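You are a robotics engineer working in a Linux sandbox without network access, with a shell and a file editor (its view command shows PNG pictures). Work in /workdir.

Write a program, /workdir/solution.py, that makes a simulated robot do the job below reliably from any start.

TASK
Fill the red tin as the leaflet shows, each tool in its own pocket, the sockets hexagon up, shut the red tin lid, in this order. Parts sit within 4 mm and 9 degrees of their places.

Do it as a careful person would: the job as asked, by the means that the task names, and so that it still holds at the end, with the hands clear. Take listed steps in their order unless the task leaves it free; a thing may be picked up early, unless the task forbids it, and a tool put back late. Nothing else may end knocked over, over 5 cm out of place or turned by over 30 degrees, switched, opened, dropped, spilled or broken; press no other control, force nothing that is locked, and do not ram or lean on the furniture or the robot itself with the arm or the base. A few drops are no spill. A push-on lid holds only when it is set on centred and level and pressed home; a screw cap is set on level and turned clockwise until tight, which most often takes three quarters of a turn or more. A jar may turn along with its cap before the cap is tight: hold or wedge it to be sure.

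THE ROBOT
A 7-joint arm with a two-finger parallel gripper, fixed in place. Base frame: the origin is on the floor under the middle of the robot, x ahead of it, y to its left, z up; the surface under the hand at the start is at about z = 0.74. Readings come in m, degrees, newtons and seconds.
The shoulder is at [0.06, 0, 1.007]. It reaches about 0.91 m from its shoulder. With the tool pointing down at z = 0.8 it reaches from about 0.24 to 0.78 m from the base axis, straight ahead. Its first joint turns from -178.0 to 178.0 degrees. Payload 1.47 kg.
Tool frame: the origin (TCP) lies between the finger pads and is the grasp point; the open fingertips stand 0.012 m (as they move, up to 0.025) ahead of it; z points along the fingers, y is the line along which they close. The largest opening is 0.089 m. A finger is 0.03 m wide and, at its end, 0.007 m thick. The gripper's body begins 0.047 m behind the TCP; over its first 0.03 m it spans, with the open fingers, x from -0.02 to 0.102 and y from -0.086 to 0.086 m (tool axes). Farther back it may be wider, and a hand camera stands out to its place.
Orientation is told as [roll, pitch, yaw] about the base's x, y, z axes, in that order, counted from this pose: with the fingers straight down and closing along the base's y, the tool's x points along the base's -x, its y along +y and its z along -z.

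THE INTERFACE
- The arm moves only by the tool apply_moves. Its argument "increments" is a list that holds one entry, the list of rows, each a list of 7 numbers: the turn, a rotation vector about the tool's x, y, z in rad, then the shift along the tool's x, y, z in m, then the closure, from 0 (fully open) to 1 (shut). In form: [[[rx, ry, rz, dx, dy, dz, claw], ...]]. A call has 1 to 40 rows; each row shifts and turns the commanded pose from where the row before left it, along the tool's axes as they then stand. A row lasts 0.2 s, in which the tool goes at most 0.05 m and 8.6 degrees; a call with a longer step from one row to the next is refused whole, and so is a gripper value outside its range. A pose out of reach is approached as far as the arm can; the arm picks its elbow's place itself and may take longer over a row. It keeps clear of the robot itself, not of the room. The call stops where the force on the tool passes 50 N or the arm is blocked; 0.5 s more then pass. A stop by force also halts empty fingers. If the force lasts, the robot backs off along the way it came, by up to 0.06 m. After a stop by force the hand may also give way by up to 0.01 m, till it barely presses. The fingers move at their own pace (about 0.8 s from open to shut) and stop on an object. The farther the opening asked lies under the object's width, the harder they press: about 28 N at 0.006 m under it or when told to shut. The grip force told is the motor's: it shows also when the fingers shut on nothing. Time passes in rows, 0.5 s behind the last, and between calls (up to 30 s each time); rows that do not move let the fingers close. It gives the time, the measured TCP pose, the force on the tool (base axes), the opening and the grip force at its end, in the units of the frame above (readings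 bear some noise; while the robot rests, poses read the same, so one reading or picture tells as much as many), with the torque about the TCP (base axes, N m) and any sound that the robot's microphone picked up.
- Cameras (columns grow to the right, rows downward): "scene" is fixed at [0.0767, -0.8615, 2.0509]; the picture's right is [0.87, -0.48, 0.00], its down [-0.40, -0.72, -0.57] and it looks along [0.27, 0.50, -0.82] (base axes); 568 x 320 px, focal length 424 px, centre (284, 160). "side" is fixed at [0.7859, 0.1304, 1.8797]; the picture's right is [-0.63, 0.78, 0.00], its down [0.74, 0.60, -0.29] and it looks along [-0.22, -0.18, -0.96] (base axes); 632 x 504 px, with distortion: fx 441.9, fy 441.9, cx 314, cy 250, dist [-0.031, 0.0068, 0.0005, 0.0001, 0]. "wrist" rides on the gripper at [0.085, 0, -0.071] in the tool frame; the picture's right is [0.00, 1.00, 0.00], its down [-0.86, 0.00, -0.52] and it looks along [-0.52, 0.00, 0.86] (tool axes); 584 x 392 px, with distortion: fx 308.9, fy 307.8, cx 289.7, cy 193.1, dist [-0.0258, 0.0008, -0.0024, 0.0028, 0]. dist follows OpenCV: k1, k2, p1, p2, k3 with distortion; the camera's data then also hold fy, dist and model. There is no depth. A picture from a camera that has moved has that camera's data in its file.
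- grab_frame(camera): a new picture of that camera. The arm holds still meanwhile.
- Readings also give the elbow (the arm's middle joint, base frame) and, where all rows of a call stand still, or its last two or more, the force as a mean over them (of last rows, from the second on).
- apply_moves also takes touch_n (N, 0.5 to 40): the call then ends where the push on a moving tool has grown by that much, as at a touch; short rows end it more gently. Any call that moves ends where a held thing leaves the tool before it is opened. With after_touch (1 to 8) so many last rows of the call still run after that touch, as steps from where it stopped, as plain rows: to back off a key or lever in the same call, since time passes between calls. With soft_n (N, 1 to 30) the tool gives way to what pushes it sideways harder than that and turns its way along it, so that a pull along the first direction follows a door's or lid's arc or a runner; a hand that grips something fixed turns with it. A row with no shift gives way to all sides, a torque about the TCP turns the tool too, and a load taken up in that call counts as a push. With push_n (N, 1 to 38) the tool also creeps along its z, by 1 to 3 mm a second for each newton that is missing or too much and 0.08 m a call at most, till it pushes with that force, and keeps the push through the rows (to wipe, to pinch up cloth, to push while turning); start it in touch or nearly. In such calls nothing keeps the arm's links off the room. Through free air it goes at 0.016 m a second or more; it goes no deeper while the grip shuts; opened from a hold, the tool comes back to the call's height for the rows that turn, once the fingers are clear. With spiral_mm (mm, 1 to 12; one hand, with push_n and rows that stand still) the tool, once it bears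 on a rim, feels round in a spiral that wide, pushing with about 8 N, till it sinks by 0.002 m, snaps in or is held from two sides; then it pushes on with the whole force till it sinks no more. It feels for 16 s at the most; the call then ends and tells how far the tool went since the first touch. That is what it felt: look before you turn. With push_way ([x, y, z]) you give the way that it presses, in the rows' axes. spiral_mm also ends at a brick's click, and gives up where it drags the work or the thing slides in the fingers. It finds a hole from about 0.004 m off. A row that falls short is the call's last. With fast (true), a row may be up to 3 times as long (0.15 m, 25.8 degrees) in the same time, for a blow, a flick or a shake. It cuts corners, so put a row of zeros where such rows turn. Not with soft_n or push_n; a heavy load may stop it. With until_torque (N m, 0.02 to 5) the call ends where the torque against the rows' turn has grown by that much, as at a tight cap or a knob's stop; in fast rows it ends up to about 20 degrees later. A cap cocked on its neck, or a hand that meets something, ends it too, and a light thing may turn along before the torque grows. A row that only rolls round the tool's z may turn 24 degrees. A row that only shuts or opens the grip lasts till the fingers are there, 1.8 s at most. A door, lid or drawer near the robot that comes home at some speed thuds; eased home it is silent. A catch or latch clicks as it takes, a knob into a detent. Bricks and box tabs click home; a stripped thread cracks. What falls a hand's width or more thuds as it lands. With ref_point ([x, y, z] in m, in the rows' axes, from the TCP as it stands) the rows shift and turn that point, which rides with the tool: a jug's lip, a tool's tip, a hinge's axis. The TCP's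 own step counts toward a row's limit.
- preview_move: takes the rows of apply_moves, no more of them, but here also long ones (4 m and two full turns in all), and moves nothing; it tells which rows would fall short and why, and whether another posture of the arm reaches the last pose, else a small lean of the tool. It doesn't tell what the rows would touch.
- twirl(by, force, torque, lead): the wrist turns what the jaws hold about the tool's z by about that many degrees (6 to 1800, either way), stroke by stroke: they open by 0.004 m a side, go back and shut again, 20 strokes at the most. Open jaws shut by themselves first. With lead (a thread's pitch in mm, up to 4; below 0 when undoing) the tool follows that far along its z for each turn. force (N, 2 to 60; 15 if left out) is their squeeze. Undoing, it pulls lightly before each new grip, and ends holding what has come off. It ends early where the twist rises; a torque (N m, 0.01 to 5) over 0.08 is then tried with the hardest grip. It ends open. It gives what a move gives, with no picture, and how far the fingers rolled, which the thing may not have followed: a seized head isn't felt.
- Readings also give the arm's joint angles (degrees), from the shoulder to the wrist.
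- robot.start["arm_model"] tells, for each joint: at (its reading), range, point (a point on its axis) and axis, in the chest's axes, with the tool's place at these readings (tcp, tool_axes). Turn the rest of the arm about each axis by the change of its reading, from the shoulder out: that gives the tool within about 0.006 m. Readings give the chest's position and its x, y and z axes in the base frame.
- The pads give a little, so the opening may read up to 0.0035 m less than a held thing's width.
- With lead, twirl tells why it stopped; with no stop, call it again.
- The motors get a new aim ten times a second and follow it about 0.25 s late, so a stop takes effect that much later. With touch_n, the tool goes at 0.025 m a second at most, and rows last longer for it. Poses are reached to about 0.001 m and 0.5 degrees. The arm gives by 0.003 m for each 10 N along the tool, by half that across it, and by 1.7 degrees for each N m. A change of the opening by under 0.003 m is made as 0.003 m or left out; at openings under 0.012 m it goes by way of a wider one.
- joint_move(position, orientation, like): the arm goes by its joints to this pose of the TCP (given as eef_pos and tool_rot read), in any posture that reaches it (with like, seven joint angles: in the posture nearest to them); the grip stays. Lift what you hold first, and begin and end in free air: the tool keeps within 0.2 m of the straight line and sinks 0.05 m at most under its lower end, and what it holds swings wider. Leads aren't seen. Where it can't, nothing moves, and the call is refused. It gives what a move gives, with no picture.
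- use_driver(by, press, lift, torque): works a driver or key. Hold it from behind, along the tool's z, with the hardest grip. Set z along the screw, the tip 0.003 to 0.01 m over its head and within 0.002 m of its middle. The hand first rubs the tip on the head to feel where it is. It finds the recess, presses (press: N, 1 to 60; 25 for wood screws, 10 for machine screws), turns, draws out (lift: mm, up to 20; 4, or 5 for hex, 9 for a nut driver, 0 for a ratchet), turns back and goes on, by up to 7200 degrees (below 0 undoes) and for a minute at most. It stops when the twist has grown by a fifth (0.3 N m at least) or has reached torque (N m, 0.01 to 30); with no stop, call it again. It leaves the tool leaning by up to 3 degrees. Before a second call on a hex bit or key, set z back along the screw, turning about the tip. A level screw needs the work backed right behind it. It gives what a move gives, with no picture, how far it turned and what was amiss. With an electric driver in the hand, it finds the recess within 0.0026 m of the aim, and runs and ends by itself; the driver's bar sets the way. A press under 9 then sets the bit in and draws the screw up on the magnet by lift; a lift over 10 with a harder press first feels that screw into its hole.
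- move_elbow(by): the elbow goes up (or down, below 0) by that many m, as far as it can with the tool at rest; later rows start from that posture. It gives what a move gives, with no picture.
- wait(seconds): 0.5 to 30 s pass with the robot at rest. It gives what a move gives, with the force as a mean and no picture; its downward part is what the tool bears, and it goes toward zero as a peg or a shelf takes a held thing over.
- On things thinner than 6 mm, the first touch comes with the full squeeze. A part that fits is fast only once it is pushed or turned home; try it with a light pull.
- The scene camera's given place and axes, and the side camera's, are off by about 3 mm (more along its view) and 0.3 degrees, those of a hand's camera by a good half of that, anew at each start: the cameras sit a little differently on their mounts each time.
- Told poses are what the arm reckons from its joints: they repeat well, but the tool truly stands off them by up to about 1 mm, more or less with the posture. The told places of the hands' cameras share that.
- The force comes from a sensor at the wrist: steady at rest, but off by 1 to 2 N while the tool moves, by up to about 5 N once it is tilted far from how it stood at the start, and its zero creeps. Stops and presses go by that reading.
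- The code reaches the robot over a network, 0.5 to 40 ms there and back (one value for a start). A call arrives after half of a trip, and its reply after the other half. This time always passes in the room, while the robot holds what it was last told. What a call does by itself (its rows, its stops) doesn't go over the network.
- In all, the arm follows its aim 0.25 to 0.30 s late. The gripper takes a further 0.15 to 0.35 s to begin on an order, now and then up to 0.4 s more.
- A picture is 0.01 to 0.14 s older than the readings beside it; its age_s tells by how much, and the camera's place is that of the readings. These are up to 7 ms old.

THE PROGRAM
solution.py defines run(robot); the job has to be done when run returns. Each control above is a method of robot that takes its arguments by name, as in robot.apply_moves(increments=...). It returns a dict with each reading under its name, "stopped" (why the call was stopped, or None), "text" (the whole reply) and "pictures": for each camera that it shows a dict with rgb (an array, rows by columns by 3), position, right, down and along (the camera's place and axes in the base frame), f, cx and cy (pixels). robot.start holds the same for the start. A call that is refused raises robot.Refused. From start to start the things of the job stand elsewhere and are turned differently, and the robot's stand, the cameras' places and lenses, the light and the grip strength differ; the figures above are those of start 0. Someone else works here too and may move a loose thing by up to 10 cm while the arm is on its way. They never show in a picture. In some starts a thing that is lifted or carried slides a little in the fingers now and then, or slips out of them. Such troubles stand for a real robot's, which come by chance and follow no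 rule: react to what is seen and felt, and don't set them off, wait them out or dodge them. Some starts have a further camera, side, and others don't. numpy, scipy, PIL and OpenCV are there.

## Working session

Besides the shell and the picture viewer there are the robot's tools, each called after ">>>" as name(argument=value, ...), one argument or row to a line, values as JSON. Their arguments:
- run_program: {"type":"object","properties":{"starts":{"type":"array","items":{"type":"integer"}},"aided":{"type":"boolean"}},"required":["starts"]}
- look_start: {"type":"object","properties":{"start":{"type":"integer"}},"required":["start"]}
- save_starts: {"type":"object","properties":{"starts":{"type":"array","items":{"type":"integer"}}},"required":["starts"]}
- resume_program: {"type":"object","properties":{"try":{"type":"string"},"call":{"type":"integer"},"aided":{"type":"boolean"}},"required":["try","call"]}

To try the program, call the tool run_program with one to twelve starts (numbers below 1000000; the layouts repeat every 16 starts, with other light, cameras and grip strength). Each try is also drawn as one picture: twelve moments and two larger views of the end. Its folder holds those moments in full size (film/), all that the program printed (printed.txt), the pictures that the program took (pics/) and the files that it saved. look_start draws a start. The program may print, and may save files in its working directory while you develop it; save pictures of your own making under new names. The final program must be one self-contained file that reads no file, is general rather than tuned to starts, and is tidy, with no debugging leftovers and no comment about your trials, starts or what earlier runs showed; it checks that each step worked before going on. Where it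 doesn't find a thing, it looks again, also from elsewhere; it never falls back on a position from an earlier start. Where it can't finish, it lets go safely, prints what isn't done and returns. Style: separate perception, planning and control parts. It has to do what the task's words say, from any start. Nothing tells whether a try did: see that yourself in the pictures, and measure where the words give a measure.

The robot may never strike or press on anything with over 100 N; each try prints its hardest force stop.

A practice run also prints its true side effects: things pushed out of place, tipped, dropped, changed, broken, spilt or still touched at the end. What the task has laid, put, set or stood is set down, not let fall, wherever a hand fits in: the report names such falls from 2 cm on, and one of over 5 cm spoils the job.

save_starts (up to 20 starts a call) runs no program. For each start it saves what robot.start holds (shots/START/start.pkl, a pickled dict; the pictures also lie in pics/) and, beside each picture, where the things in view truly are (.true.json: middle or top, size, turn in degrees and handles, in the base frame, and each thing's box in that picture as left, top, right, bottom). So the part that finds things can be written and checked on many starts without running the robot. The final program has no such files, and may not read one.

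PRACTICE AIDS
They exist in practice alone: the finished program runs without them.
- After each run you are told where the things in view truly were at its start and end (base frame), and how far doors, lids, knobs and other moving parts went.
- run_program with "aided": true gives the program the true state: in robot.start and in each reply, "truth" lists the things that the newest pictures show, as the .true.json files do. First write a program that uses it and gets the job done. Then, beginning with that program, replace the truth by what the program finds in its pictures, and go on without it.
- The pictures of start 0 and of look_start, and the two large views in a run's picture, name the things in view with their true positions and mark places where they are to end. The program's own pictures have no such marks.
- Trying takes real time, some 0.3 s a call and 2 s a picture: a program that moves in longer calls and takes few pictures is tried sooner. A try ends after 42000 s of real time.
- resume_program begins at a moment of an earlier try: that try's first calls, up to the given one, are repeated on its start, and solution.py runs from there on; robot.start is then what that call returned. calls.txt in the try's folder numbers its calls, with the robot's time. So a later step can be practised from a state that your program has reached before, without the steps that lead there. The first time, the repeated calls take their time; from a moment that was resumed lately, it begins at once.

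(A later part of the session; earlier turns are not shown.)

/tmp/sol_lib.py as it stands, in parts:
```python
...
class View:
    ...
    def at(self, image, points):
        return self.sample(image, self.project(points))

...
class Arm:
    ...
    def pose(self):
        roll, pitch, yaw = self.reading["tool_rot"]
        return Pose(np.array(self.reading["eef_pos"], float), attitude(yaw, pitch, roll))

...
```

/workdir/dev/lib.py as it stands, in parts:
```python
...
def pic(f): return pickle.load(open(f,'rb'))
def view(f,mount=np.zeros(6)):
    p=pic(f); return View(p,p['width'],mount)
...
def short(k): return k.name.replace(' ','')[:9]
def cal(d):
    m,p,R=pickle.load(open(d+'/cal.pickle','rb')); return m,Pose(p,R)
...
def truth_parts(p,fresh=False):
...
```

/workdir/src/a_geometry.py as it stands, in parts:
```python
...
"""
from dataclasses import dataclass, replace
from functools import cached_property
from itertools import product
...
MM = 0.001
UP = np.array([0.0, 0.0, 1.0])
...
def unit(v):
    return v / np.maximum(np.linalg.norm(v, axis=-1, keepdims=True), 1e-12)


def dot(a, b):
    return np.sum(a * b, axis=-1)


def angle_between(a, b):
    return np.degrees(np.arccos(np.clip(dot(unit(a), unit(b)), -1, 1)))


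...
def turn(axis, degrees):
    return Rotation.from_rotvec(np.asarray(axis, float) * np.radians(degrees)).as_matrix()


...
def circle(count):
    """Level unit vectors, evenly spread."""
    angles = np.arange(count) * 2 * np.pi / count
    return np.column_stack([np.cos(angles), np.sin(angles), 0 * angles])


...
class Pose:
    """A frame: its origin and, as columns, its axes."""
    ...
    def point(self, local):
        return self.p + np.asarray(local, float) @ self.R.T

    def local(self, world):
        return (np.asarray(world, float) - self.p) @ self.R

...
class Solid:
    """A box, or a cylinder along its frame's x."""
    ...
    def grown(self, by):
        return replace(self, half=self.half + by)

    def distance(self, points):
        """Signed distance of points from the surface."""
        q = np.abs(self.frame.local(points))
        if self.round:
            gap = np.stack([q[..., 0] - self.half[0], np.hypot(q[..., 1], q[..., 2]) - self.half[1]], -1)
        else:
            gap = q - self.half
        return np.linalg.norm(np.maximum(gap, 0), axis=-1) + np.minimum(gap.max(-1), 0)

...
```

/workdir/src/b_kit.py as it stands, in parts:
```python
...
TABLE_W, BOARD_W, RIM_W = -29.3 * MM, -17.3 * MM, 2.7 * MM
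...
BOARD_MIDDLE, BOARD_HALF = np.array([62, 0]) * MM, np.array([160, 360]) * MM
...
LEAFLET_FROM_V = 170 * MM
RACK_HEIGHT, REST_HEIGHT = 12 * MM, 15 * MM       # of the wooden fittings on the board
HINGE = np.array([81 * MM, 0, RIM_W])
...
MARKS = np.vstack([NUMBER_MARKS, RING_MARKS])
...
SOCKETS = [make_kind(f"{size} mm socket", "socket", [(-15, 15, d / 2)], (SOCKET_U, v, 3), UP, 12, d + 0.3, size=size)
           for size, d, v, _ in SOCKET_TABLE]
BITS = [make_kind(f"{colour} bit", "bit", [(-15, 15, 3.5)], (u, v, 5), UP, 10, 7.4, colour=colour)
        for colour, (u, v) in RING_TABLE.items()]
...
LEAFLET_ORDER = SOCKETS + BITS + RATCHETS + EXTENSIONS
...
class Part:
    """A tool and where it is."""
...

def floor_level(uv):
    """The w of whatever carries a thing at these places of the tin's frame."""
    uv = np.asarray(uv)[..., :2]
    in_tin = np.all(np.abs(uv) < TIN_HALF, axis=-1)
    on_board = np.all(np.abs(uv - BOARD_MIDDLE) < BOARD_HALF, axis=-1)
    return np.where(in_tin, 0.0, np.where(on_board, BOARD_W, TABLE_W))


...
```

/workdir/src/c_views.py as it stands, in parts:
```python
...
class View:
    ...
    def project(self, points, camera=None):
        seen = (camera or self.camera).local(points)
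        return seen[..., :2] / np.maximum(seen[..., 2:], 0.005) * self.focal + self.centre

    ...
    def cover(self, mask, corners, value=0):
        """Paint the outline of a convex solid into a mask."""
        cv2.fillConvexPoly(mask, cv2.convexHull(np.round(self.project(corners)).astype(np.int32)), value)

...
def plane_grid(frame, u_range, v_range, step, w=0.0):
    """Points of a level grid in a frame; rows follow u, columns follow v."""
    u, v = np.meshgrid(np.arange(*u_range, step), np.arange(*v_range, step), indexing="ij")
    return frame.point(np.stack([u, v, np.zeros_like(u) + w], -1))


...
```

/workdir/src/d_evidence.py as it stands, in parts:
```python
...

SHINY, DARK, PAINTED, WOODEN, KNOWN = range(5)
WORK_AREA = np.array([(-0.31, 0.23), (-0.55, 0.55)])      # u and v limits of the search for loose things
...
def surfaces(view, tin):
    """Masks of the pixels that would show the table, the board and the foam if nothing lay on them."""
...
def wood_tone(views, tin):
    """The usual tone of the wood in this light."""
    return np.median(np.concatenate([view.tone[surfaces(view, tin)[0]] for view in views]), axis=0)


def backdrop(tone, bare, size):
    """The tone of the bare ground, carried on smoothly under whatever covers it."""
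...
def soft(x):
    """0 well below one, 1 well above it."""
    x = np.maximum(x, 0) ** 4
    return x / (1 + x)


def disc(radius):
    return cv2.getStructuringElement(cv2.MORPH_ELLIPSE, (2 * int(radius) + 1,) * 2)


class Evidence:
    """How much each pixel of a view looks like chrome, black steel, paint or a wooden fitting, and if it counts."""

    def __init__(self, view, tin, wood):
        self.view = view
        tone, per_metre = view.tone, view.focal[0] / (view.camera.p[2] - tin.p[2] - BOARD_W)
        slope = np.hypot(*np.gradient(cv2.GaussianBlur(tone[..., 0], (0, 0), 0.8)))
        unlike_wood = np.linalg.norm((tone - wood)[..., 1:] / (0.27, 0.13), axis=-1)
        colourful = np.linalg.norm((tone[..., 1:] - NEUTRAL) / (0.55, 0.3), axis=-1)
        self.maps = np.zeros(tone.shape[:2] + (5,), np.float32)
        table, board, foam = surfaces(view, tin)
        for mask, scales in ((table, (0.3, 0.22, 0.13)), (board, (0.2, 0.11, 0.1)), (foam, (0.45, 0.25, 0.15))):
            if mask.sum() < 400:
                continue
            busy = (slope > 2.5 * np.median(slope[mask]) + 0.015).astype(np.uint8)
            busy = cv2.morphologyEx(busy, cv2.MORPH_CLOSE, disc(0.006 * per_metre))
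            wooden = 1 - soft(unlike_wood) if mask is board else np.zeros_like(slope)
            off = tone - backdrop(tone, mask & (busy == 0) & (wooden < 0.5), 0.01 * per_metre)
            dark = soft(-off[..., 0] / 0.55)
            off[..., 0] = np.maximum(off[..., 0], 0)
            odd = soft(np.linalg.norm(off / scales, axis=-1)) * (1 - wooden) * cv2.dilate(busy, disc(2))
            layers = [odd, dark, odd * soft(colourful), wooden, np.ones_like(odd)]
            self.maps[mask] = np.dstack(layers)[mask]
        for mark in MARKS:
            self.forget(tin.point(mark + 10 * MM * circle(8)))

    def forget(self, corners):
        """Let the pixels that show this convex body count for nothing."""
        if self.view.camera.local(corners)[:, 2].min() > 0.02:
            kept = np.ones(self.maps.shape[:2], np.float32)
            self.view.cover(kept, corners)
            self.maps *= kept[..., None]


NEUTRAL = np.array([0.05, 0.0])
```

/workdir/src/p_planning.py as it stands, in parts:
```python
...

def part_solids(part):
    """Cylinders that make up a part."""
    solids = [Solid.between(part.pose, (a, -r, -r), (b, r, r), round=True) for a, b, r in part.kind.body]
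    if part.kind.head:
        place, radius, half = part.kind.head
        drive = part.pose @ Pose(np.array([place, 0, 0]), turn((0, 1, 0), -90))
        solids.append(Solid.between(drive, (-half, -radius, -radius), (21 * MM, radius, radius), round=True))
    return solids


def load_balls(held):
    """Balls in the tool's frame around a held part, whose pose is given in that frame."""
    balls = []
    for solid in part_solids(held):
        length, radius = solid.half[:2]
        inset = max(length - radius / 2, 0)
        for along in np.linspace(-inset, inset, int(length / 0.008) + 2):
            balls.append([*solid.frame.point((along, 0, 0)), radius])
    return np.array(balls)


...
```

View /workdir/view/m.png

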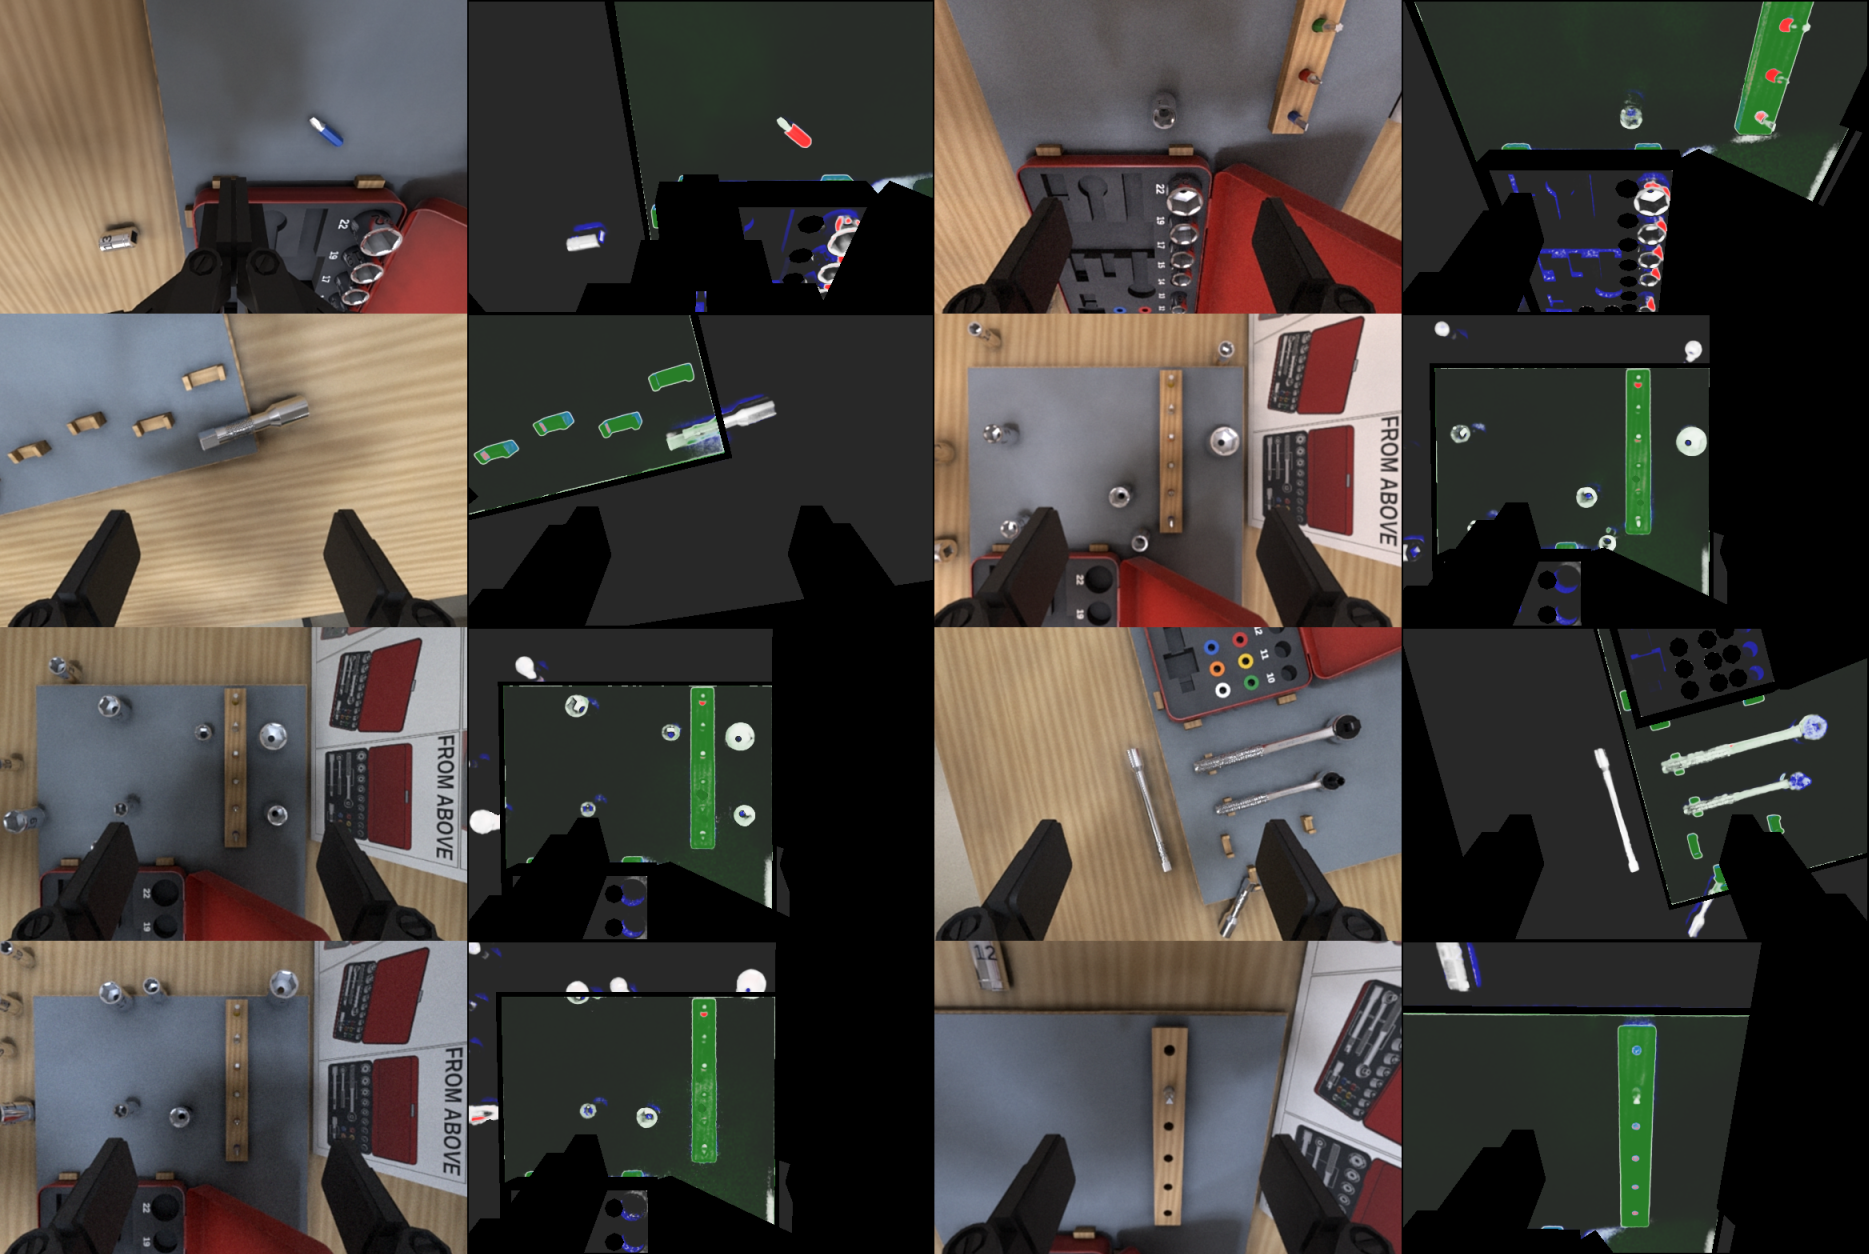

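```bash
cd /workdir; python3 - <<'E'
s=open('src/d_evidence.py').read()
s=s.replace("SHINY, DARK, PAINTED, WOODEN, KNOWN = range(5)","BRIGHT, ANY, WOODEN, KNOWN = range(4)")
a=s.index('class Evidence:')
s=s[:a]+'''class Evidence:
    """Per pixel of a view: does it stand out brightly, stand out at all, show a wooden fitting, and does it count?"""

    def __init__(self, view, tin, wood):
        self.view = view
        tone, per_metre = view.tone, view.focal[0] / (view.camera.p[2] - tin.p[2] - BOARD_W)
        slope = np.hypot(*np.gradient(cv2.GaussianBlur(tone[..., 0], (0, 0), 0.8)))
        warmer, greener = np.moveaxis(tone - wood, -1, 0)[1:]
        like_wood = 1 - soft(np.hypot(warmer / np.where(warmer < 0, 0.18, 0.34), greener / 0.13))
        self.maps = np.zeros(tone.shape[:2] + (4,), np.float32)
        table, board, foam = surfaces(view, tin)
        for mask, scales in ((table, (0.3, 0.2, 0.13)), (board, (0.2, 0.11, 0.1)), (foam, (0.45, 0.25, 0.15))):
            if mask.sum() < 400:
                continue
            busy = (slope > 2.5 * np.median(slope[mask]) + 0.015) & ndimage.binary_erosion(mask, iterations=2)
            busy = cv2.morphologyEx(busy.astype(np.uint8), cv2.MORPH_CLOSE, disc(0.006 * per_metre))
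            wooden = like_wood * (mask is board)
            off = tone - backdrop(tone, mask & (busy == 0) & (wooden < 0.5), 0.01 * per_metre)
            dark = soft(-off[..., 0] / 0.55)
            off[..., 0] = np.maximum(off[..., 0], 0)
            bright = soft(np.linalg.norm(off / scales, axis=-1)) * cv2.dilate(busy, disc(2))
            layers = [bright * (1 - wooden), np.maximum(bright, dark) * (1 - wooden), wooden, np.ones_like(dark)]
            self.maps[mask] = np.dstack(layers)[mask]
        self.erase([tin.point(mark + 10 * MM * circle(8)) for mark in MARKS])

    def erase(self, bodies):
        """Let the pixels that show these convex bodies count for nothing."""
        kept = np.ones(self.maps.shape[:2], np.float32)
        for corners in bodies:
            if self.view.camera.local(corners)[:, 2].min() > 0.02:
                self.view.cover(kept, corners)
        self.maps = self.maps * kept[..., None]

    def without(self, parts):
        """The evidence that these parts leave unexplained."""
        rest = copy(self)
        rest.erase([solid.grown(1.5 * MM).corners() for part in parts for solid in part_solids(part)])
        return rest

    def sees(self, point):
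        x, y = self.view.project(point)
        height, width = self.maps.shape[:2]
        return -40 < x < width + 40 and -40 < y < height + 40


def mean_evidence(evidences, points):
    """The layers at points in space, averaged over the views that show them; the last layer counts those views."""
    total = sum(evidence.view.at(evidence.maps, points) for evidence in evidences)
    total[..., :KNOWN] /= np.maximum(total[..., KNOWN:], 1)
    return total


def find_fittings(evidences, tin):
    """Boxes around the wooden rack, rests and stops on the board."""
    step, low = 1 * MM, BOARD_MIDDLE - BOARD_HALF
    grid = plane_grid(tin, *np.column_stack([low, BOARD_MIDDLE + BOARD_HALF]), step, BOARD_W + 10 * MM)
    wooden = (mean_evidence(evidences, grid)[..., WOODEN] > 0.6).astype(np.uint8)
    wooden = cv2.morphologyEx(cv2.morphologyEx(wooden, cv2.MORPH_OPEN, disc(1)), cv2.MORPH_CLOSE, disc(3))
    fittings = []
    for outline in cv2.findContours(wooden, cv2.RETR_EXTERNAL, cv2.CHAIN_APPROX_NONE)[0]:
        middle, size, angle = cv2.minAreaRect(np.ascontiguousarray(outline[..., ::-1]))
        if cv2.contourArea(outline) > 20:
            height = RACK_HEIGHT if max(size) > 60 else REST_HEIGHT
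            frame = tin @ Pose(np.r_[low + np.array(middle) * step, BOARD_W + height / 2], turn(UP, angle))
            fittings.append(Solid(frame, np.r_[(np.array(size) + 1) * step, height] / 2))
    return fittings


'''
open('src/d_evidence.py','w').write(s)
s=open('src/a_geometry.py').read()
s=s.replace("from dataclasses import","from copy import copy\nfrom dataclasses import").replace("from functools import cached_property","from functools import cache, cached_property")
s=s.replace('''    def distance(self, points):''','''    def corners(self):
        across = circle(12)[:, :2] if self.round else list(product((-1, 1), repeat=2))
        return self.frame.point(self.half * [(end, y, z) for end in (-1, 1) for y, z in across])

    def distance(self, points):''')
open('src/a_geometry.py','w').write(s)
s=open('src/p_planning.py').read()
a=s.index('def part_solids'); b=s.index('def load_balls')
ps=s[a:b]; s=s[:a]+s[b:]
open('src/p_planning.py','w').write(s)
s=open('src/b_kit.py').read()
s=s.replace("def floor_level(uv):",ps+"def floor_level(uv):")
s=s.replace('[(-15, 15, 3.5)]','[(-15, 4.5, 3.5), (4.5, 15, 2.3)]')
open('src/b_kit.py','w').write(s)
E
cat > src/e_parts.py <<'E'
# ======================================================================================
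# Perception: finding and measuring the tools
# ======================================================================================

EVEN_ODDS = 0.42        # evidence above this speaks for a tool, below it against


@cache
def skin(kind, standing):
    """Patches of a tool's surface in its own frame: place, normal, area, evidence layer, and whether it mirrors."""
    patches = []

    def add_disc(centre, frame, radius, layer, mirror):
        for share, count in ((0.28, 5), (0.66, 10), (0.89, 14)):
            for way in circle(count) @ frame.T:
                patches.append([*(centre + share * radius * way), *frame[:, 2], np.pi * radius ** 2 / 29, layer, mirror])

    for index, (start, end, radius) in enumerate(kind.body):
        painted = kind.family == "bit" and index == 0
        start += kind.sink if painted and standing else 0
        count = int(np.ceil((end - start) / (4 * MM if kind.half_length > 0.05 else 2.5 * MM)))
        for along, (y, z, _) in product(start + (np.arange(count) + 0.5) / count * (end - start), circle(20)):
            area = (end - start) / count * 2 * np.pi * radius / 20
            patches.append([along, radius * y, radius * z, 0, y, z, area, BRIGHT, not painted])
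    if kind.head:
        place, radius, half = kind.head
        add_disc(np.array([place, 0, half]), np.eye(3), radius - 1.5 * MM, ANY, False)
    elif standing:
        add_disc(np.array([kind.half_length, 0, 0]), turn((0, 1, 0), 90), kind.body[-1, 2], ANY, False)
    patches = np.array(patches, float)
    return patches[:, :3], patches[:, 3:6], patches[:, 6] / MM ** 2, patches[:, 7].astype(int), patches[:, 8] > 0


def telling_patches(part, eye):
    """The patches that stand out when seen from a point: their places, apparent areas in mm2, and layers.

    Chrome stands out only where it mirrors what is above; elsewhere it takes on the look of the ground.
    """
    places, normals, areas, layers, mirror = skin(part.kind, part.standing)
    sight = unit(part.pose.local(eye) - places)
    facing = dot(sight, normals)
    upward = (2 * facing[:, None] * normals - sight) @ part.pose.R[2]
    areas = areas * np.maximum(facing, 0) * np.where(mirror, np.clip(0.5 + 1.5 * upward, 0, 1), 1)
    telling = areas > 0.03 * areas.max()
    return places[telling], areas[telling], layers[telling]


def support(evidences, part, changes):
    """For small changes of a part's pose (shift, yaw, pitch): the area that stands out, and the area in sight."""
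    turns = Rotation.from_rotvec(np.outer(changes[:, 3], UP) + np.outer(changes[:, 4], part.pose.y)).as_matrix()
    outstanding, in_sight = np.zeros(len(changes)), np.zeros(len(changes))
    for evidence in evidences:
        places, areas, layers = telling_patches(part, evidence.view.camera.p)
        points = part.pose.p + changes[:, None, :3] + (places @ part.pose.R.T) @ turns.transpose(0, 2, 1)
        found = evidence.view.at(evidence.maps, points)
        outstanding += np.where(layers == ANY, found[..., ANY], found[..., BRIGHT]) @ areas
        in_sight += found[..., KNOWN] @ areas
    return outstanding, in_sight


def changed(part, change):
    rotation = Rotation.from_rotvec(change[3] * UP + change[4] * part.pose.y).as_matrix()
    return Part(part.kind, Pose.along(part.pose.p + change[:3], rotation @ part.pose.x))


@dataclass(frozen=True, eq=False)
class Match:
    """How well the pictures bear out a part."""
    part: Part
    score: float        # mm2 that speak for it less those against, over all views
    quality: float      # the share of it that stands out
    views: float        # how many whole views of it that amounts to

    @staticmethod
    def of(evidences, part):
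        (outstanding,), (in_sight,) = support(evidences, part, np.zeros((1, 5)))
        whole = telling_patches(part, part.pose.p + UP)[1].sum()
        return Match(part, outstanding - EVEN_ODDS * in_sight, outstanding / max(in_sight, 1), in_sight / whole)


def fit_part(evidences, part, spread, rounds=9):
    """The pose near the given one that the evidence bears out best; standing parts keep their height."""
    lever = max(part.kind.half_length, 0.02)
    spread = spread * (np.array([1, 1, 0, 0, 0]) if part.standing else np.array([1, 1, 0.7, 1.3 / lever, 0.7 / lever]))
    evidences = [evidence for evidence in evidences if evidence.sees(part.pose.p)]
    chance = np.random.default_rng(0)
    for _ in range(rounds):
        changes = chance.normal(size=(12 if part.standing else 30, 5)) * spread
        changes = np.vstack([changes, -changes])
        outstanding, in_sight = support(evidences, part, changes)
        best = changes[np.argsort(EVEN_ODDS * in_sight - outstanding)[:len(changes) // 5]]
        part = changed(part, best.mean(axis=0))
        spread = 0.4 * spread + 0.6 * np.sqrt(np.mean(best ** 2, axis=0))
    return Match.of(evidences, part)


def footprint(part, step):
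    """What stands out of a part seen from above, as a grid of areas around its middle."""
    places, areas, _ = telling_patches(part, part.pose.p + UP)
    reach = int(part.kind.half_length / step) + 3
    cells = np.round((places @ part.pose.R.T)[:, :2] / step).astype(int) + reach
    grid = np.zeros((2 * reach + 1,) * 2, np.float32)
    np.add.at(grid, tuple(cells.T), areas)
    return cv2.GaussianBlur(grid, (0, 0), 0.7)


def proposals(evidences, tin, window, kinds, fittings):
    """Rough poses of these kinds, standing or lying, wherever a window of the ground looks like them."""
    step, margin = 2 * MM, max(kind.half_length for kind in kinds)
    ground = plane_grid(tin, *(window + (-margin, margin)), step)
    places = tin.local(ground)[..., :2]
    ground = ground + floor_level(places)[..., None] * UP
    inside = np.all((places >= window[:, 0]) & (places <= window[:, 1]), axis=-1)

    @cache
    def odds(height):
        layers = mean_evidence(evidences, ground + height * UP)
        return ((layers[..., ANY] + layers[..., BRIGHT]) / 2 - 0.3) * np.minimum(layers[..., KNOWN], 1)

    for kind, standing in product(kinds, (True, False)):
        if standing and not kind.upright:
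            continue
        axes = [UP] if standing else circle(16 if kind.upright else 60)
        height = (30 * MM if kind.family == "socket" else 22 * MM) if standing else (7 * MM if kind.family == "bit" else 17 * MM)
        scores = np.array([cv2.filter2D(odds(height), -1, footprint(Part(kind, Pose.along(np.zeros(3), axis)), step),
                                        borderType=cv2.BORDER_CONSTANT) for axis in axes])
        best = np.where(inside, scores.max(axis=0), 0)
        peaks = np.argwhere((best == ndimage.maximum_filter(best, 11)) & (best > 0.5))
        for row, column in sorted(peaks, key=lambda at: -best[tuple(at)])[:25 if kind.upright else 4]:
            axis, foot = tin.R @ axes[scores[:, row, column].argmax()], ground[row, column]
            if standing:
                yield stood(kind, foot, tin, fittings)
            else:
                centre = foot + UP * (kind.radius if kind.upright else 10 * MM)
                yield from (Part(kind, Pose.along(centre, way * axis)) for way in ((1,) if kind.family == "socket" else (1, -1)))


def stood(kind, where, tin, fittings):
    """A part standing on whatever is under that place; a bit in the rack stands in its hole."""
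    u, v, _ = tin.local(where)
    level = float(floor_level((u, v)))
    if kind.family == "bit" and any(fitting.distance(tin.point((u, v, level + 5 * MM))) < 0 for fitting in fittings):
        level += RACK_HEIGHT - kind.sink
    return Part(kind, Pose.along(tin.point((u, v, level + kind.half_length)), UP))


def intersect(a, b):
    """Whether two parts would pass through each other."""
    axis = a.pose.point(np.outer(np.linspace(-1, 1, 15) * (a.kind.half_length - 3 * MM), (1, 0, 0)))
    return min(solid.distance(axis).min() for solid in part_solids(b)) < a.kind.body[:, 2].min() - 3 * MM


def find_parts(evidences, tin, window, missing, others, fittings):
    """The loose tools in a window of the ground. Sockets and bits come as stand-ins of their family."""
    families = {kind.family for kind in missing}
    kinds = [kind for kind in STAND_INS if kind.family in families] + [kind for kind in missing if not kind.upright]
    evidences = [evidence.without(others) for evidence in evidences]
    matches = [fit_part(evidences, part, 3.5 * MM) for part in proposals(evidences, tin, window, kinds, fittings)]
    found = []
    for match in sorted(matches, key=lambda match: -match.score):
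        part = match.part
        if any(intersect(part, other) or (other.kind is part.kind and not part.kind.upright)
               for other in [m.part for m in found] + list(others)):
            continue
        match = Match.of(evidences, part)
        if match.quality > 0.5 and match.views > 0.7:
            found.append(match)
            evidences = [evidence.without([part]) for evidence in evidences]
    return found


STAND_INS = [SOCKETS[0], SOCKETS[1], SOCKETS[3], SOCKETS[6], BITS[0]]


E
cat > dev/t_det.py <<'E'
from lib import *
def report(found,truth,tin,verbose=False):
    used=set(); lines=[]; errs=[]
    for k,t in truth.items():
        c=[m for m in found if np.linalg.norm((m.part.pose.p-t.pose.p)[:2])<0.012 and m.part.kind.family==k.family and (k.upright or m.part.kind is k) and m.part.standing==t.standing]
        if not c:
            if k.family!='bit' or not t.standing: lines.append(f'   MISS {k.name} {tin.local(t.pose.p)*1e3} {t.standing}')
            continue
        m=c[0]; used.add(m); e=(m.part.pose.p-t.pose.p)*1e3; a=angle_between(m.part.pose.x,t.pose.x)
        if k.family=='socket': a=min(a,180-a)
        errs.append(m.quality)
        if verbose or np.abs(e).max()>2.5 or a>6 or m.quality<0.62: lines.append(f'   {k.name} as {m.part.kind.name} e{e} ang {a:.0f} q{m.quality:.2f} n{m.views:.1f} s{m.score:.0f}')
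    for m in found:
        if m not in used: lines.append(f'   FALSE {m.part.kind.name} st={m.part.standing} {tin.local(m.part.pose.p)*1e3} q{m.quality:.2f} n{m.views:.1f} s{m.score:.0f}')
    return lines
if __name__=='__main__':
  for d in sys.argv[1:]:
    m,tin=cal(d); fs=sorted(glob.glob(d+'/*_survey.pkl')+glob.glob(d+'/*_cal.pkl'))
    t0=time.time(); vs=[view(f,m) for f in fs]; wood=wood_tone(vs,tin); ev=[Evidence(v,tin,wood) for v in vs]; t1=time.time()
    fit=find_fittings(ev,tin); found=find_parts(ev,tin,WORK_AREA,LEAFLET_ORDER,[],fit)
    print(d,len(fit),'fittings',len(found),'found; %.1f + %.1f s'%(t1-t0,time.time()-t1))
    print('\n'.join(report(found,truth_parts(pic(fs[-1])),tin)))
E
python3 dev/t_det.py runs/014_start4[4-6]
```

```text
Traceback (most recent call last):
  File "/workdir/dev/t_det.py", line 20, in <module>
    fit=find_fittings(ev,tin); found=find_parts(ev,tin,WORK_AREA,LEAFLET_ORDER,[],fit)
                                     ~~~~~~~~~~^^^^^^^^^^^^^^^^^^^^^^^^^^^^^^^^^^^^^^^
  File "/tmp/sol_lib.py", line 741, in find_parts
    matches = [fit_part(evidences, part, 3.5 * MM) for part in proposals(evidences, tin, window, kinds, fittings)]
               ~~~~~~~~^^^^^^^^^^^^^^^^^^^^^^^^^^^
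  File "/tmp/sol_lib.py", line 673, in fit_part
    outstanding, in_sight = support(evidences, part, changes)
                            ~~~~~~~^^^^^^^^^^^^^^^^^^^^^^^^^^
  File "/tmp/sol_lib.py", line 638, in support
    found = evidence.view.at(evidence.maps, points)
  File "/tmp/sol_lib.py", line 320, in at
    return self.sample(image, self.project(points))
           ~~~~~~~~~~~^^^^^^^^^^^^^^^^^^^^^^^^^^^^^
  File "/tmp/sol_lib.py", line 316, in sample
    values = cv2.remap(image, grid, None, cv2.INTER_LINEAR).reshape(grid.shape[0] * 1024, -1)
             ~~~~~~~~~^^^^^^^^^^^^^^^^^^^^^^^^^^^^^^^^^^^^^
cv2.error: OpenCV(4.12.0) /io/opencv/modules/imgproc/src/imgwarp.cpp:1703: error: (-215:Assertion failed) !_map1.empty() in function 'remap'
```

```bash
cd /workdir; sed -i 's/telling = areas > 0.03/telling = areas >= 0.03/' src/e_parts.py; python3 dev/t_det.py runs/014_start4[4-6]
```

```text
runs/014_start44 10 fittings 14 found; 5.2 + 10.3 s
   19 mm socket as 19 mm socket e[-3.6   0.39 -4.85] ang 25 q0.80 n2.9 s597
   MISS short extension [ -13.45 -373.33  -21.45] False
   FALSE 12 mm socket st=False [ -35.02 -374.58  -22.2 ] q0.69 n2.9 s286
   FALSE 12 mm socket st=False [   5.52 -368.99  -22.38] q0.70 n2.6 s251
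runs/014_start45 8 fittings 15 found; 5.3 + 10.6 s
   12 mm socket as 15 mm socket e[ 0.53 -1.05 -6.07] ang 11 q0.89 n1.8 s361
   10 mm socket as 12 mm socket e[ 0.28  0.5  -1.52] ang 0 q0.62 n3.0 s148
   orange bit as red bit e[-0.77  1.69 -6.78] ang 158 q0.54 n4.8 s14
   short extension as short extension e[ 0.96  1.   -3.09] ang 10 q0.82 n2.0 s515
runs/014_start46 9 fittings 15 found; 5.2 + 9.4 s
   11 mm socket as 12 mm socket e[ 0.62 -0.13 -1.42] ang 0 q0.61 n2.4 s114
   MISS short extension [ -70.08 -358.72   -9.88] False
   FALSE 15 mm socket st=False [ -69.33 -337.02   -9.99] q0.60 n2.6 s198
   FALSE 15 mm socket st=False [ -70.54 -376.92  -19.87] q0.55 n2.0 s91
```

```bash
cd /workdir; python3 - <<'E'
s=open('src/e_parts.py').read()
s=s.replace('''def changed(part, change):''','''def unrest(part, changes, tin):
    """For small changes of a lying part's pose: a penalty for reaching into the ground, and a slight one for height."""
    along = np.concatenate([np.linspace(start, end, 5) for start, end, _ in part.kind.body])
    axes = part.pose.x + np.cross(np.outer(changes[:, 3], UP) + np.outer(changes[:, 4], part.pose.y), part.pose.x)
    places = tin.local(part.pose.p + changes[:, None, :3] + along[:, None] * axes[:, None])
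    sunk = (floor_level(places) + np.repeat(part.kind.body[:, 2], 5) - places[..., 2]).max(axis=1) / MM
    return 0.03 * np.maximum(sunk - 0.3, 0) ** 2 + 0.008 * changes[:, 2] / MM


def changed(part, change):''')
s=s.replace("def fit_part(evidences, part, spread, rounds=9):","def fit_part(evidences, tin, part, spread, rounds=10):")
s=s.replace('''        best = changes[np.argsort(EVEN_ODDS * in_sight - outstanding)[:len(changes) // 5]]''','''        against = EVEN_ODDS * in_sight + (0 if part.standing else in_sight.mean() * unrest(part, changes, tin))
        best = changes[np.argsort(against - outstanding)[:len(changes) // 5]]''')
a=s.index('def find_parts'); b=s.index('STAND_INS = ')
s=s[:a]+'''def find_parts(evidences, tin, window, missing, others, fittings):
    """The loose tools in a window of the ground. Sockets and bits come as stand-ins of their family."""
    families = {kind.family for kind in missing}
    kinds = [kind for kind in STAND_INS if kind.family in families] + [kind for kind in missing if not kind.upright]
    evidences, found = [evidence.without(others) for evidence in evidences], []
    for group in ([k for k in kinds if k.half_length > 0.05], [k for k in kinds if k.half_length <= 0.05]):
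        rough = proposals(evidences, tin, window, group, fittings) if group else ()
        for match in sorted((fit_part(evidences, tin, part, 3.5 * MM) for part in rough), key=lambda match: -match.score):
            part = match.part
            if any(intersect(part, other) or (other.kind is part.kind and not part.kind.upright)
                   for other in [m.part for m in found] + list(others)):
                continue
            match = Match.of(evidences, part)
            if match.quality > (0.5 if part.kind.upright else 0.65) and match.views > 0.7:
                found.append(match)
                evidences = [evidence.without([part]) for evidence in evidences]
    return found


'''+s[b:]
s=s.replace("[:25 if kind.upright else 4]","[:20 if kind.upright else 6]")
open('src/e_parts.py','w').write(s)
E
(python3 dev/t_det.py runs/014_start4[4-9] > /tmp/a.txt &  python3 dev/t_det.py runs/014_start5* runs/01[23]_* > /tmp/b.txt; wait; cat /tmp/a.txt /tmp/b.txt)
```

```text
runs/014_start44 10 fittings 17 found; 5.5 + 10.1 s
   19 mm socket as 19 mm socket e[-3.59  0.38 -4.85] ang 25 q0.80 n2.9 s597
   white bit as red bit e[-0.54  0.33 -0.85] ang 0 q0.55 n11.2 s23
runs/014_start45 8 fittings 18 found; 5.2 + 9.7 s
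   10 mm socket as 12 mm socket e[ 0.29  0.55 -1.52] ang 0 q0.62 n3.0 s147
   white bit as red bit e[-0.27  0.96 -1.52] ang 0 q0.62 n10.7 s36
   large ratchet as large ratchet e[-0.02  0.81 -3.21] ang 0 q0.74 n3.6 s2402
   short extension as short extension e[ 1.12  1.23 -1.79] ang 7 q0.80 n2.0 s508
   FALSE red bit st=False [ -26.12 -194.57  -12.34] q0.52 n0.7 s13
runs/014_start46 9 fittings 17 found; 4.9 + 9.3 s
   11 mm socket as 12 mm socket e[ 0.64 -0.09 -1.42] ang 0 q0.61 n2.4 s114
   large ratchet as large ratchet e[-0.86  0.2  -3.04] ang 0 q0.66 n3.6 s1771
   short extension as short extension e[ 0.24  0.07 -2.38] ang 166 q0.69 n2.4 s415
runs/014_start47 10 fittings 17 found; 4.9 + 10.3 s

runs/014_start48 11 fittings 18 found; 5.0 + 9.9 s
   white bit as red bit e[0.01 0.08 0.23] ang 0 q0.54 n11.2 s23
   short extension as short extension e[-0.06  0.49 -0.9 ] ang 10 q0.74 n2.4 s509
runs/014_start49 12 fittings 21 found; 4.9 + 9.7 s
   white bit as red bit e[0.5  0.12 0.32] ang 0 q0.51 n11.2 s16
   MISS short extension [ -51.16 -392.5   -16.62] False
   FALSE red bit st=False [ -54.47 -374.55  -14.63] q0.71 n2.6 s123
   FALSE red bit st=False [ -47.79 -403.06  -17.81] q0.68 n1.8 s74
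   FALSE red bit st=False [ -28.52 -194.75  -12.7 ] q0.55 n1.0 s23
   FALSE red bit st=True [ 96.27 149.    -2.3 ] q0.55 n1.0 s2
runs/014_start50 12 fittings 15 found; 5.5 + 10.5 s
   10 mm socket as 12 mm socket e[ 0.54 -0.41 -0.12] ang 0 q0.58 n1.7 s71
runs/014_start51 9 fittings 18 found; 5.2 + 10.5 s
   14 mm socket as 15 mm socket e[ 0.25 -0.04 -0.02] ang 0 q0.58 n3.1 s175
   13 mm socket as 15 mm socket e[ 0.75 -1.67 -0.02] ang 0 q0.59 n3.0 s184
   MISS large ratchet [  25.86 -199.98   -4.78] False
   MISS small ratchet [  13.87 -251.98   -4.78] False
   MISS short extension [ -15.12 -370.99  -14.28] False
   FALSE small ratchet st=False [  47.19 -199.65   -5.07] q0.74 n3.3 s1269
   FALSE short extension st=False [ -15.02 -251.72   -5.26] q0.70 n3.6 s670
   FALSE 15 mm socket st=False [ -51.13 -199.67   -6.76] q0.55 n4.2 s246
   FALSE 12 mm socket st=False [ -10.27 -349.68   -8.82] q0.68 n2.4 s232
   FALSE 12 mm socket st=False [ -18.91 -391.93  -19.85] q0.66 n2.2 s198
   FALSE red bit st=False [  46.83 -251.3    -2.63] q0.76 n2.8 s157
runs/012_start40 10 fittings 19 found; 4.9 + 9.8 s
   10 mm socket as 12 mm socket e[-0.88 -0.01 -1.  ] ang 0 q0.55 n3.1 s102
   red bit as red bit e[-2.28 -0.56 -1.  ] ang 0 q0.61 n4.7 s15
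   white bit as red bit e[-0.3  -0.48 -1.  ] ang 0 q0.55 n11.2 s24
runs/012_start41 10 fittings 18 found; 5.4 + 10.5 s
   11 mm socket as 12 mm socket e[-0.31  0.71  0.7 ] ang 0 q0.55 n1.8 s59
   white bit as red bit e[-0.69 -0.1   0.7 ] ang 0 q0.51 n11.1 s18
   MISS small ratchet [  14.28 -252.45   -5.5 ] False
   FALSE 12 mm socket st=False [ -38.62 -252.31   -8.34] q0.60 n3.7 s255
   FALSE red bit st=False [  48.01 -251.88   -3.5 ] q0.77 n2.8 s163
   FALSE red bit st=True [  63.42 -253.44   -2.3 ] q0.70 n2.1 s10
   FALSE red bit st=True [212.62 106.87  -2.3 ] q0.79 n1.9 s12
runs/013_start42 10 fittings 16 found; 5.5 + 9.9 s
   13 mm socket as 15 mm socket e[ 0.32 -1.21 -0.12] ang 0 q0.61 n3.2 s212
   11 mm socket as 12 mm socket e[ 0.11 -0.06 -0.12] ang 0 q0.60 n2.4 s111
   white bit as red bit e[ 0.4  -0.53 -0.12] ang 0 q0.52 n10.4 s17
runs/013_start43 11 fittings 19 found; 4.9 + 9.2 s
   white bit as red bit e[ 0.24  0.41 -0.9 ] ang 0 q0.53 n10.8 s19
   FALSE short extension st=False [ -37.86 -393.71  -22.01] q0.70 n1.9 s357
```

```bash
cd /workdir; cat > dev/t_fg.py <<'E'
from lib import *
out=[]
for f in sys.argv[1:]:
    f=sorted(glob.glob('runs/'+f))[0]; d=os.path.dirname(f)
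    m,tin=cal(d); v=view(f,m)
    wood=wood_tone([view(g,m) for g in glob.glob(d+'/01[01]*')],tin)
    M=Evidence(v,tin,wood).maps
    im=np.dstack([M[...,ANY],M[...,BRIGHT]+M[...,WOODEN]*.5,M[...,BRIGHT]])*215+40*M[...,KNOWN:]
    out.append(np.hstack([v.rgb[...,::-1]*1.2,im])[:290])
out=[np.hstack(out[i:i+2]) for i in range(0,len(out),2)]
cv2.imwrite('view/m.png',cv2.resize(np.clip(np.vstack(out),0,255).astype(np.uint8),None,fx=.85,fy=.85,interpolation=cv2.INTER_AREA))
E
python3 dev/t_fg.py '014_start51/012*' '014_start51/*largeratc_look*' '012_start41/012*' '014_start49/*shortexte_look*' '014_start50/*10mmsocke_look*' '012_start41/*11mmsocke_look*'
```

```text
(no output)
```

View /workdir/view/m.png

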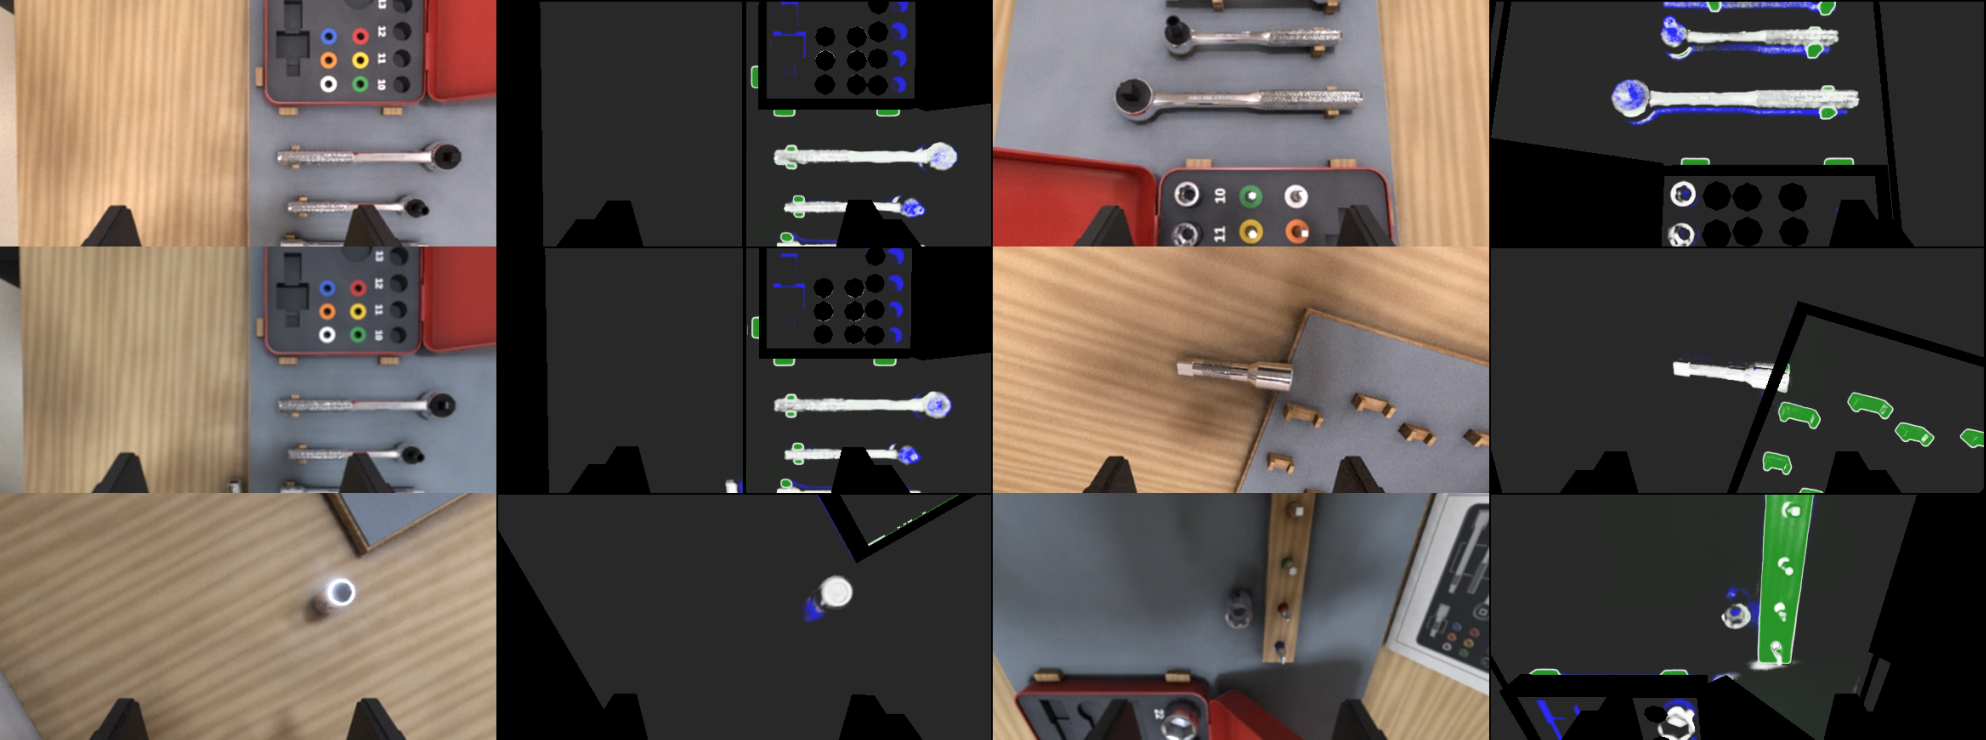

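```bash
cd /workdir; cat > dev/t_q.py <<'E'
from lib import *
d=sys.argv[1]; m,tin=cal(d); fs=sorted(glob.glob(d+'/*_survey.pkl')+glob.glob(d+'/*_cal.pkl'))
vs=[view(f,m) for f in fs]; wood=wood_tone(vs,tin); ev=[Evidence(v,tin,wood) for v in vs]
for k,p in truth_parts(pic(fs[-1])).items():
    if k.family=='bit': continue
    ms=[Match.of([e],p) for e in ev]
    print(short(k),' '.join(f'{os.path.basename(f)[1:3]}:{x.quality:.2f}/{x.views:.1f}' for f,x in zip(fs,ms) if x.views>0.1))
E
python3 dev/t_q.py runs/014_start51;  python3 dev/t_q.py runs/014_start50 | grep 10mm
```

```text
22mmsocke 07:0.85/0.2 08:0.93/1.0
19mmsocke 03:0.81/0.4 04:0.89/0.5 06:0.87/0.8 10:0.93/1.0 11:0.86/1.0
17mmsocke 04:0.87/0.2 09:0.81/0.9 10:0.91/1.0
15mmsocke 04:0.56/0.5 08:0.81/1.0 10:0.77/0.8
14mmsocke 04:0.55/0.5 08:0.50/0.8 09:0.63/0.9 10:0.72/0.9
13mmsocke 02:0.62/0.7 03:0.43/0.5 04:0.64/0.6 08:0.69/0.2 10:0.76/1.0
12mmsocke 07:0.89/0.4 08:0.92/0.9
11mmsocke 06:0.93/0.3 08:0.71/0.8 10:0.74/0.8
10mmsocke 07:0.76/0.8 08:0.82/0.7 09:0.72/1.0
largeratc 02:0.50/0.3 05:0.45/0.6 06:0.46/0.5 12:0.84/0.9 13:0.72/0.4 14:0.76/0.7
smallratc 05:0.55/0.8 12:0.83/0.8 13:0.75/0.5 14:0.66/1.0
longexten 05:0.53/0.8 12:0.85/0.4 13:0.88/0.6 14:0.90/1.0
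shortexte 12:0.59/0.5 13:0.72/0.9 14:0.72/0.9
10mmsocke 07:0.69/0.7 09:0.69/1.0
```

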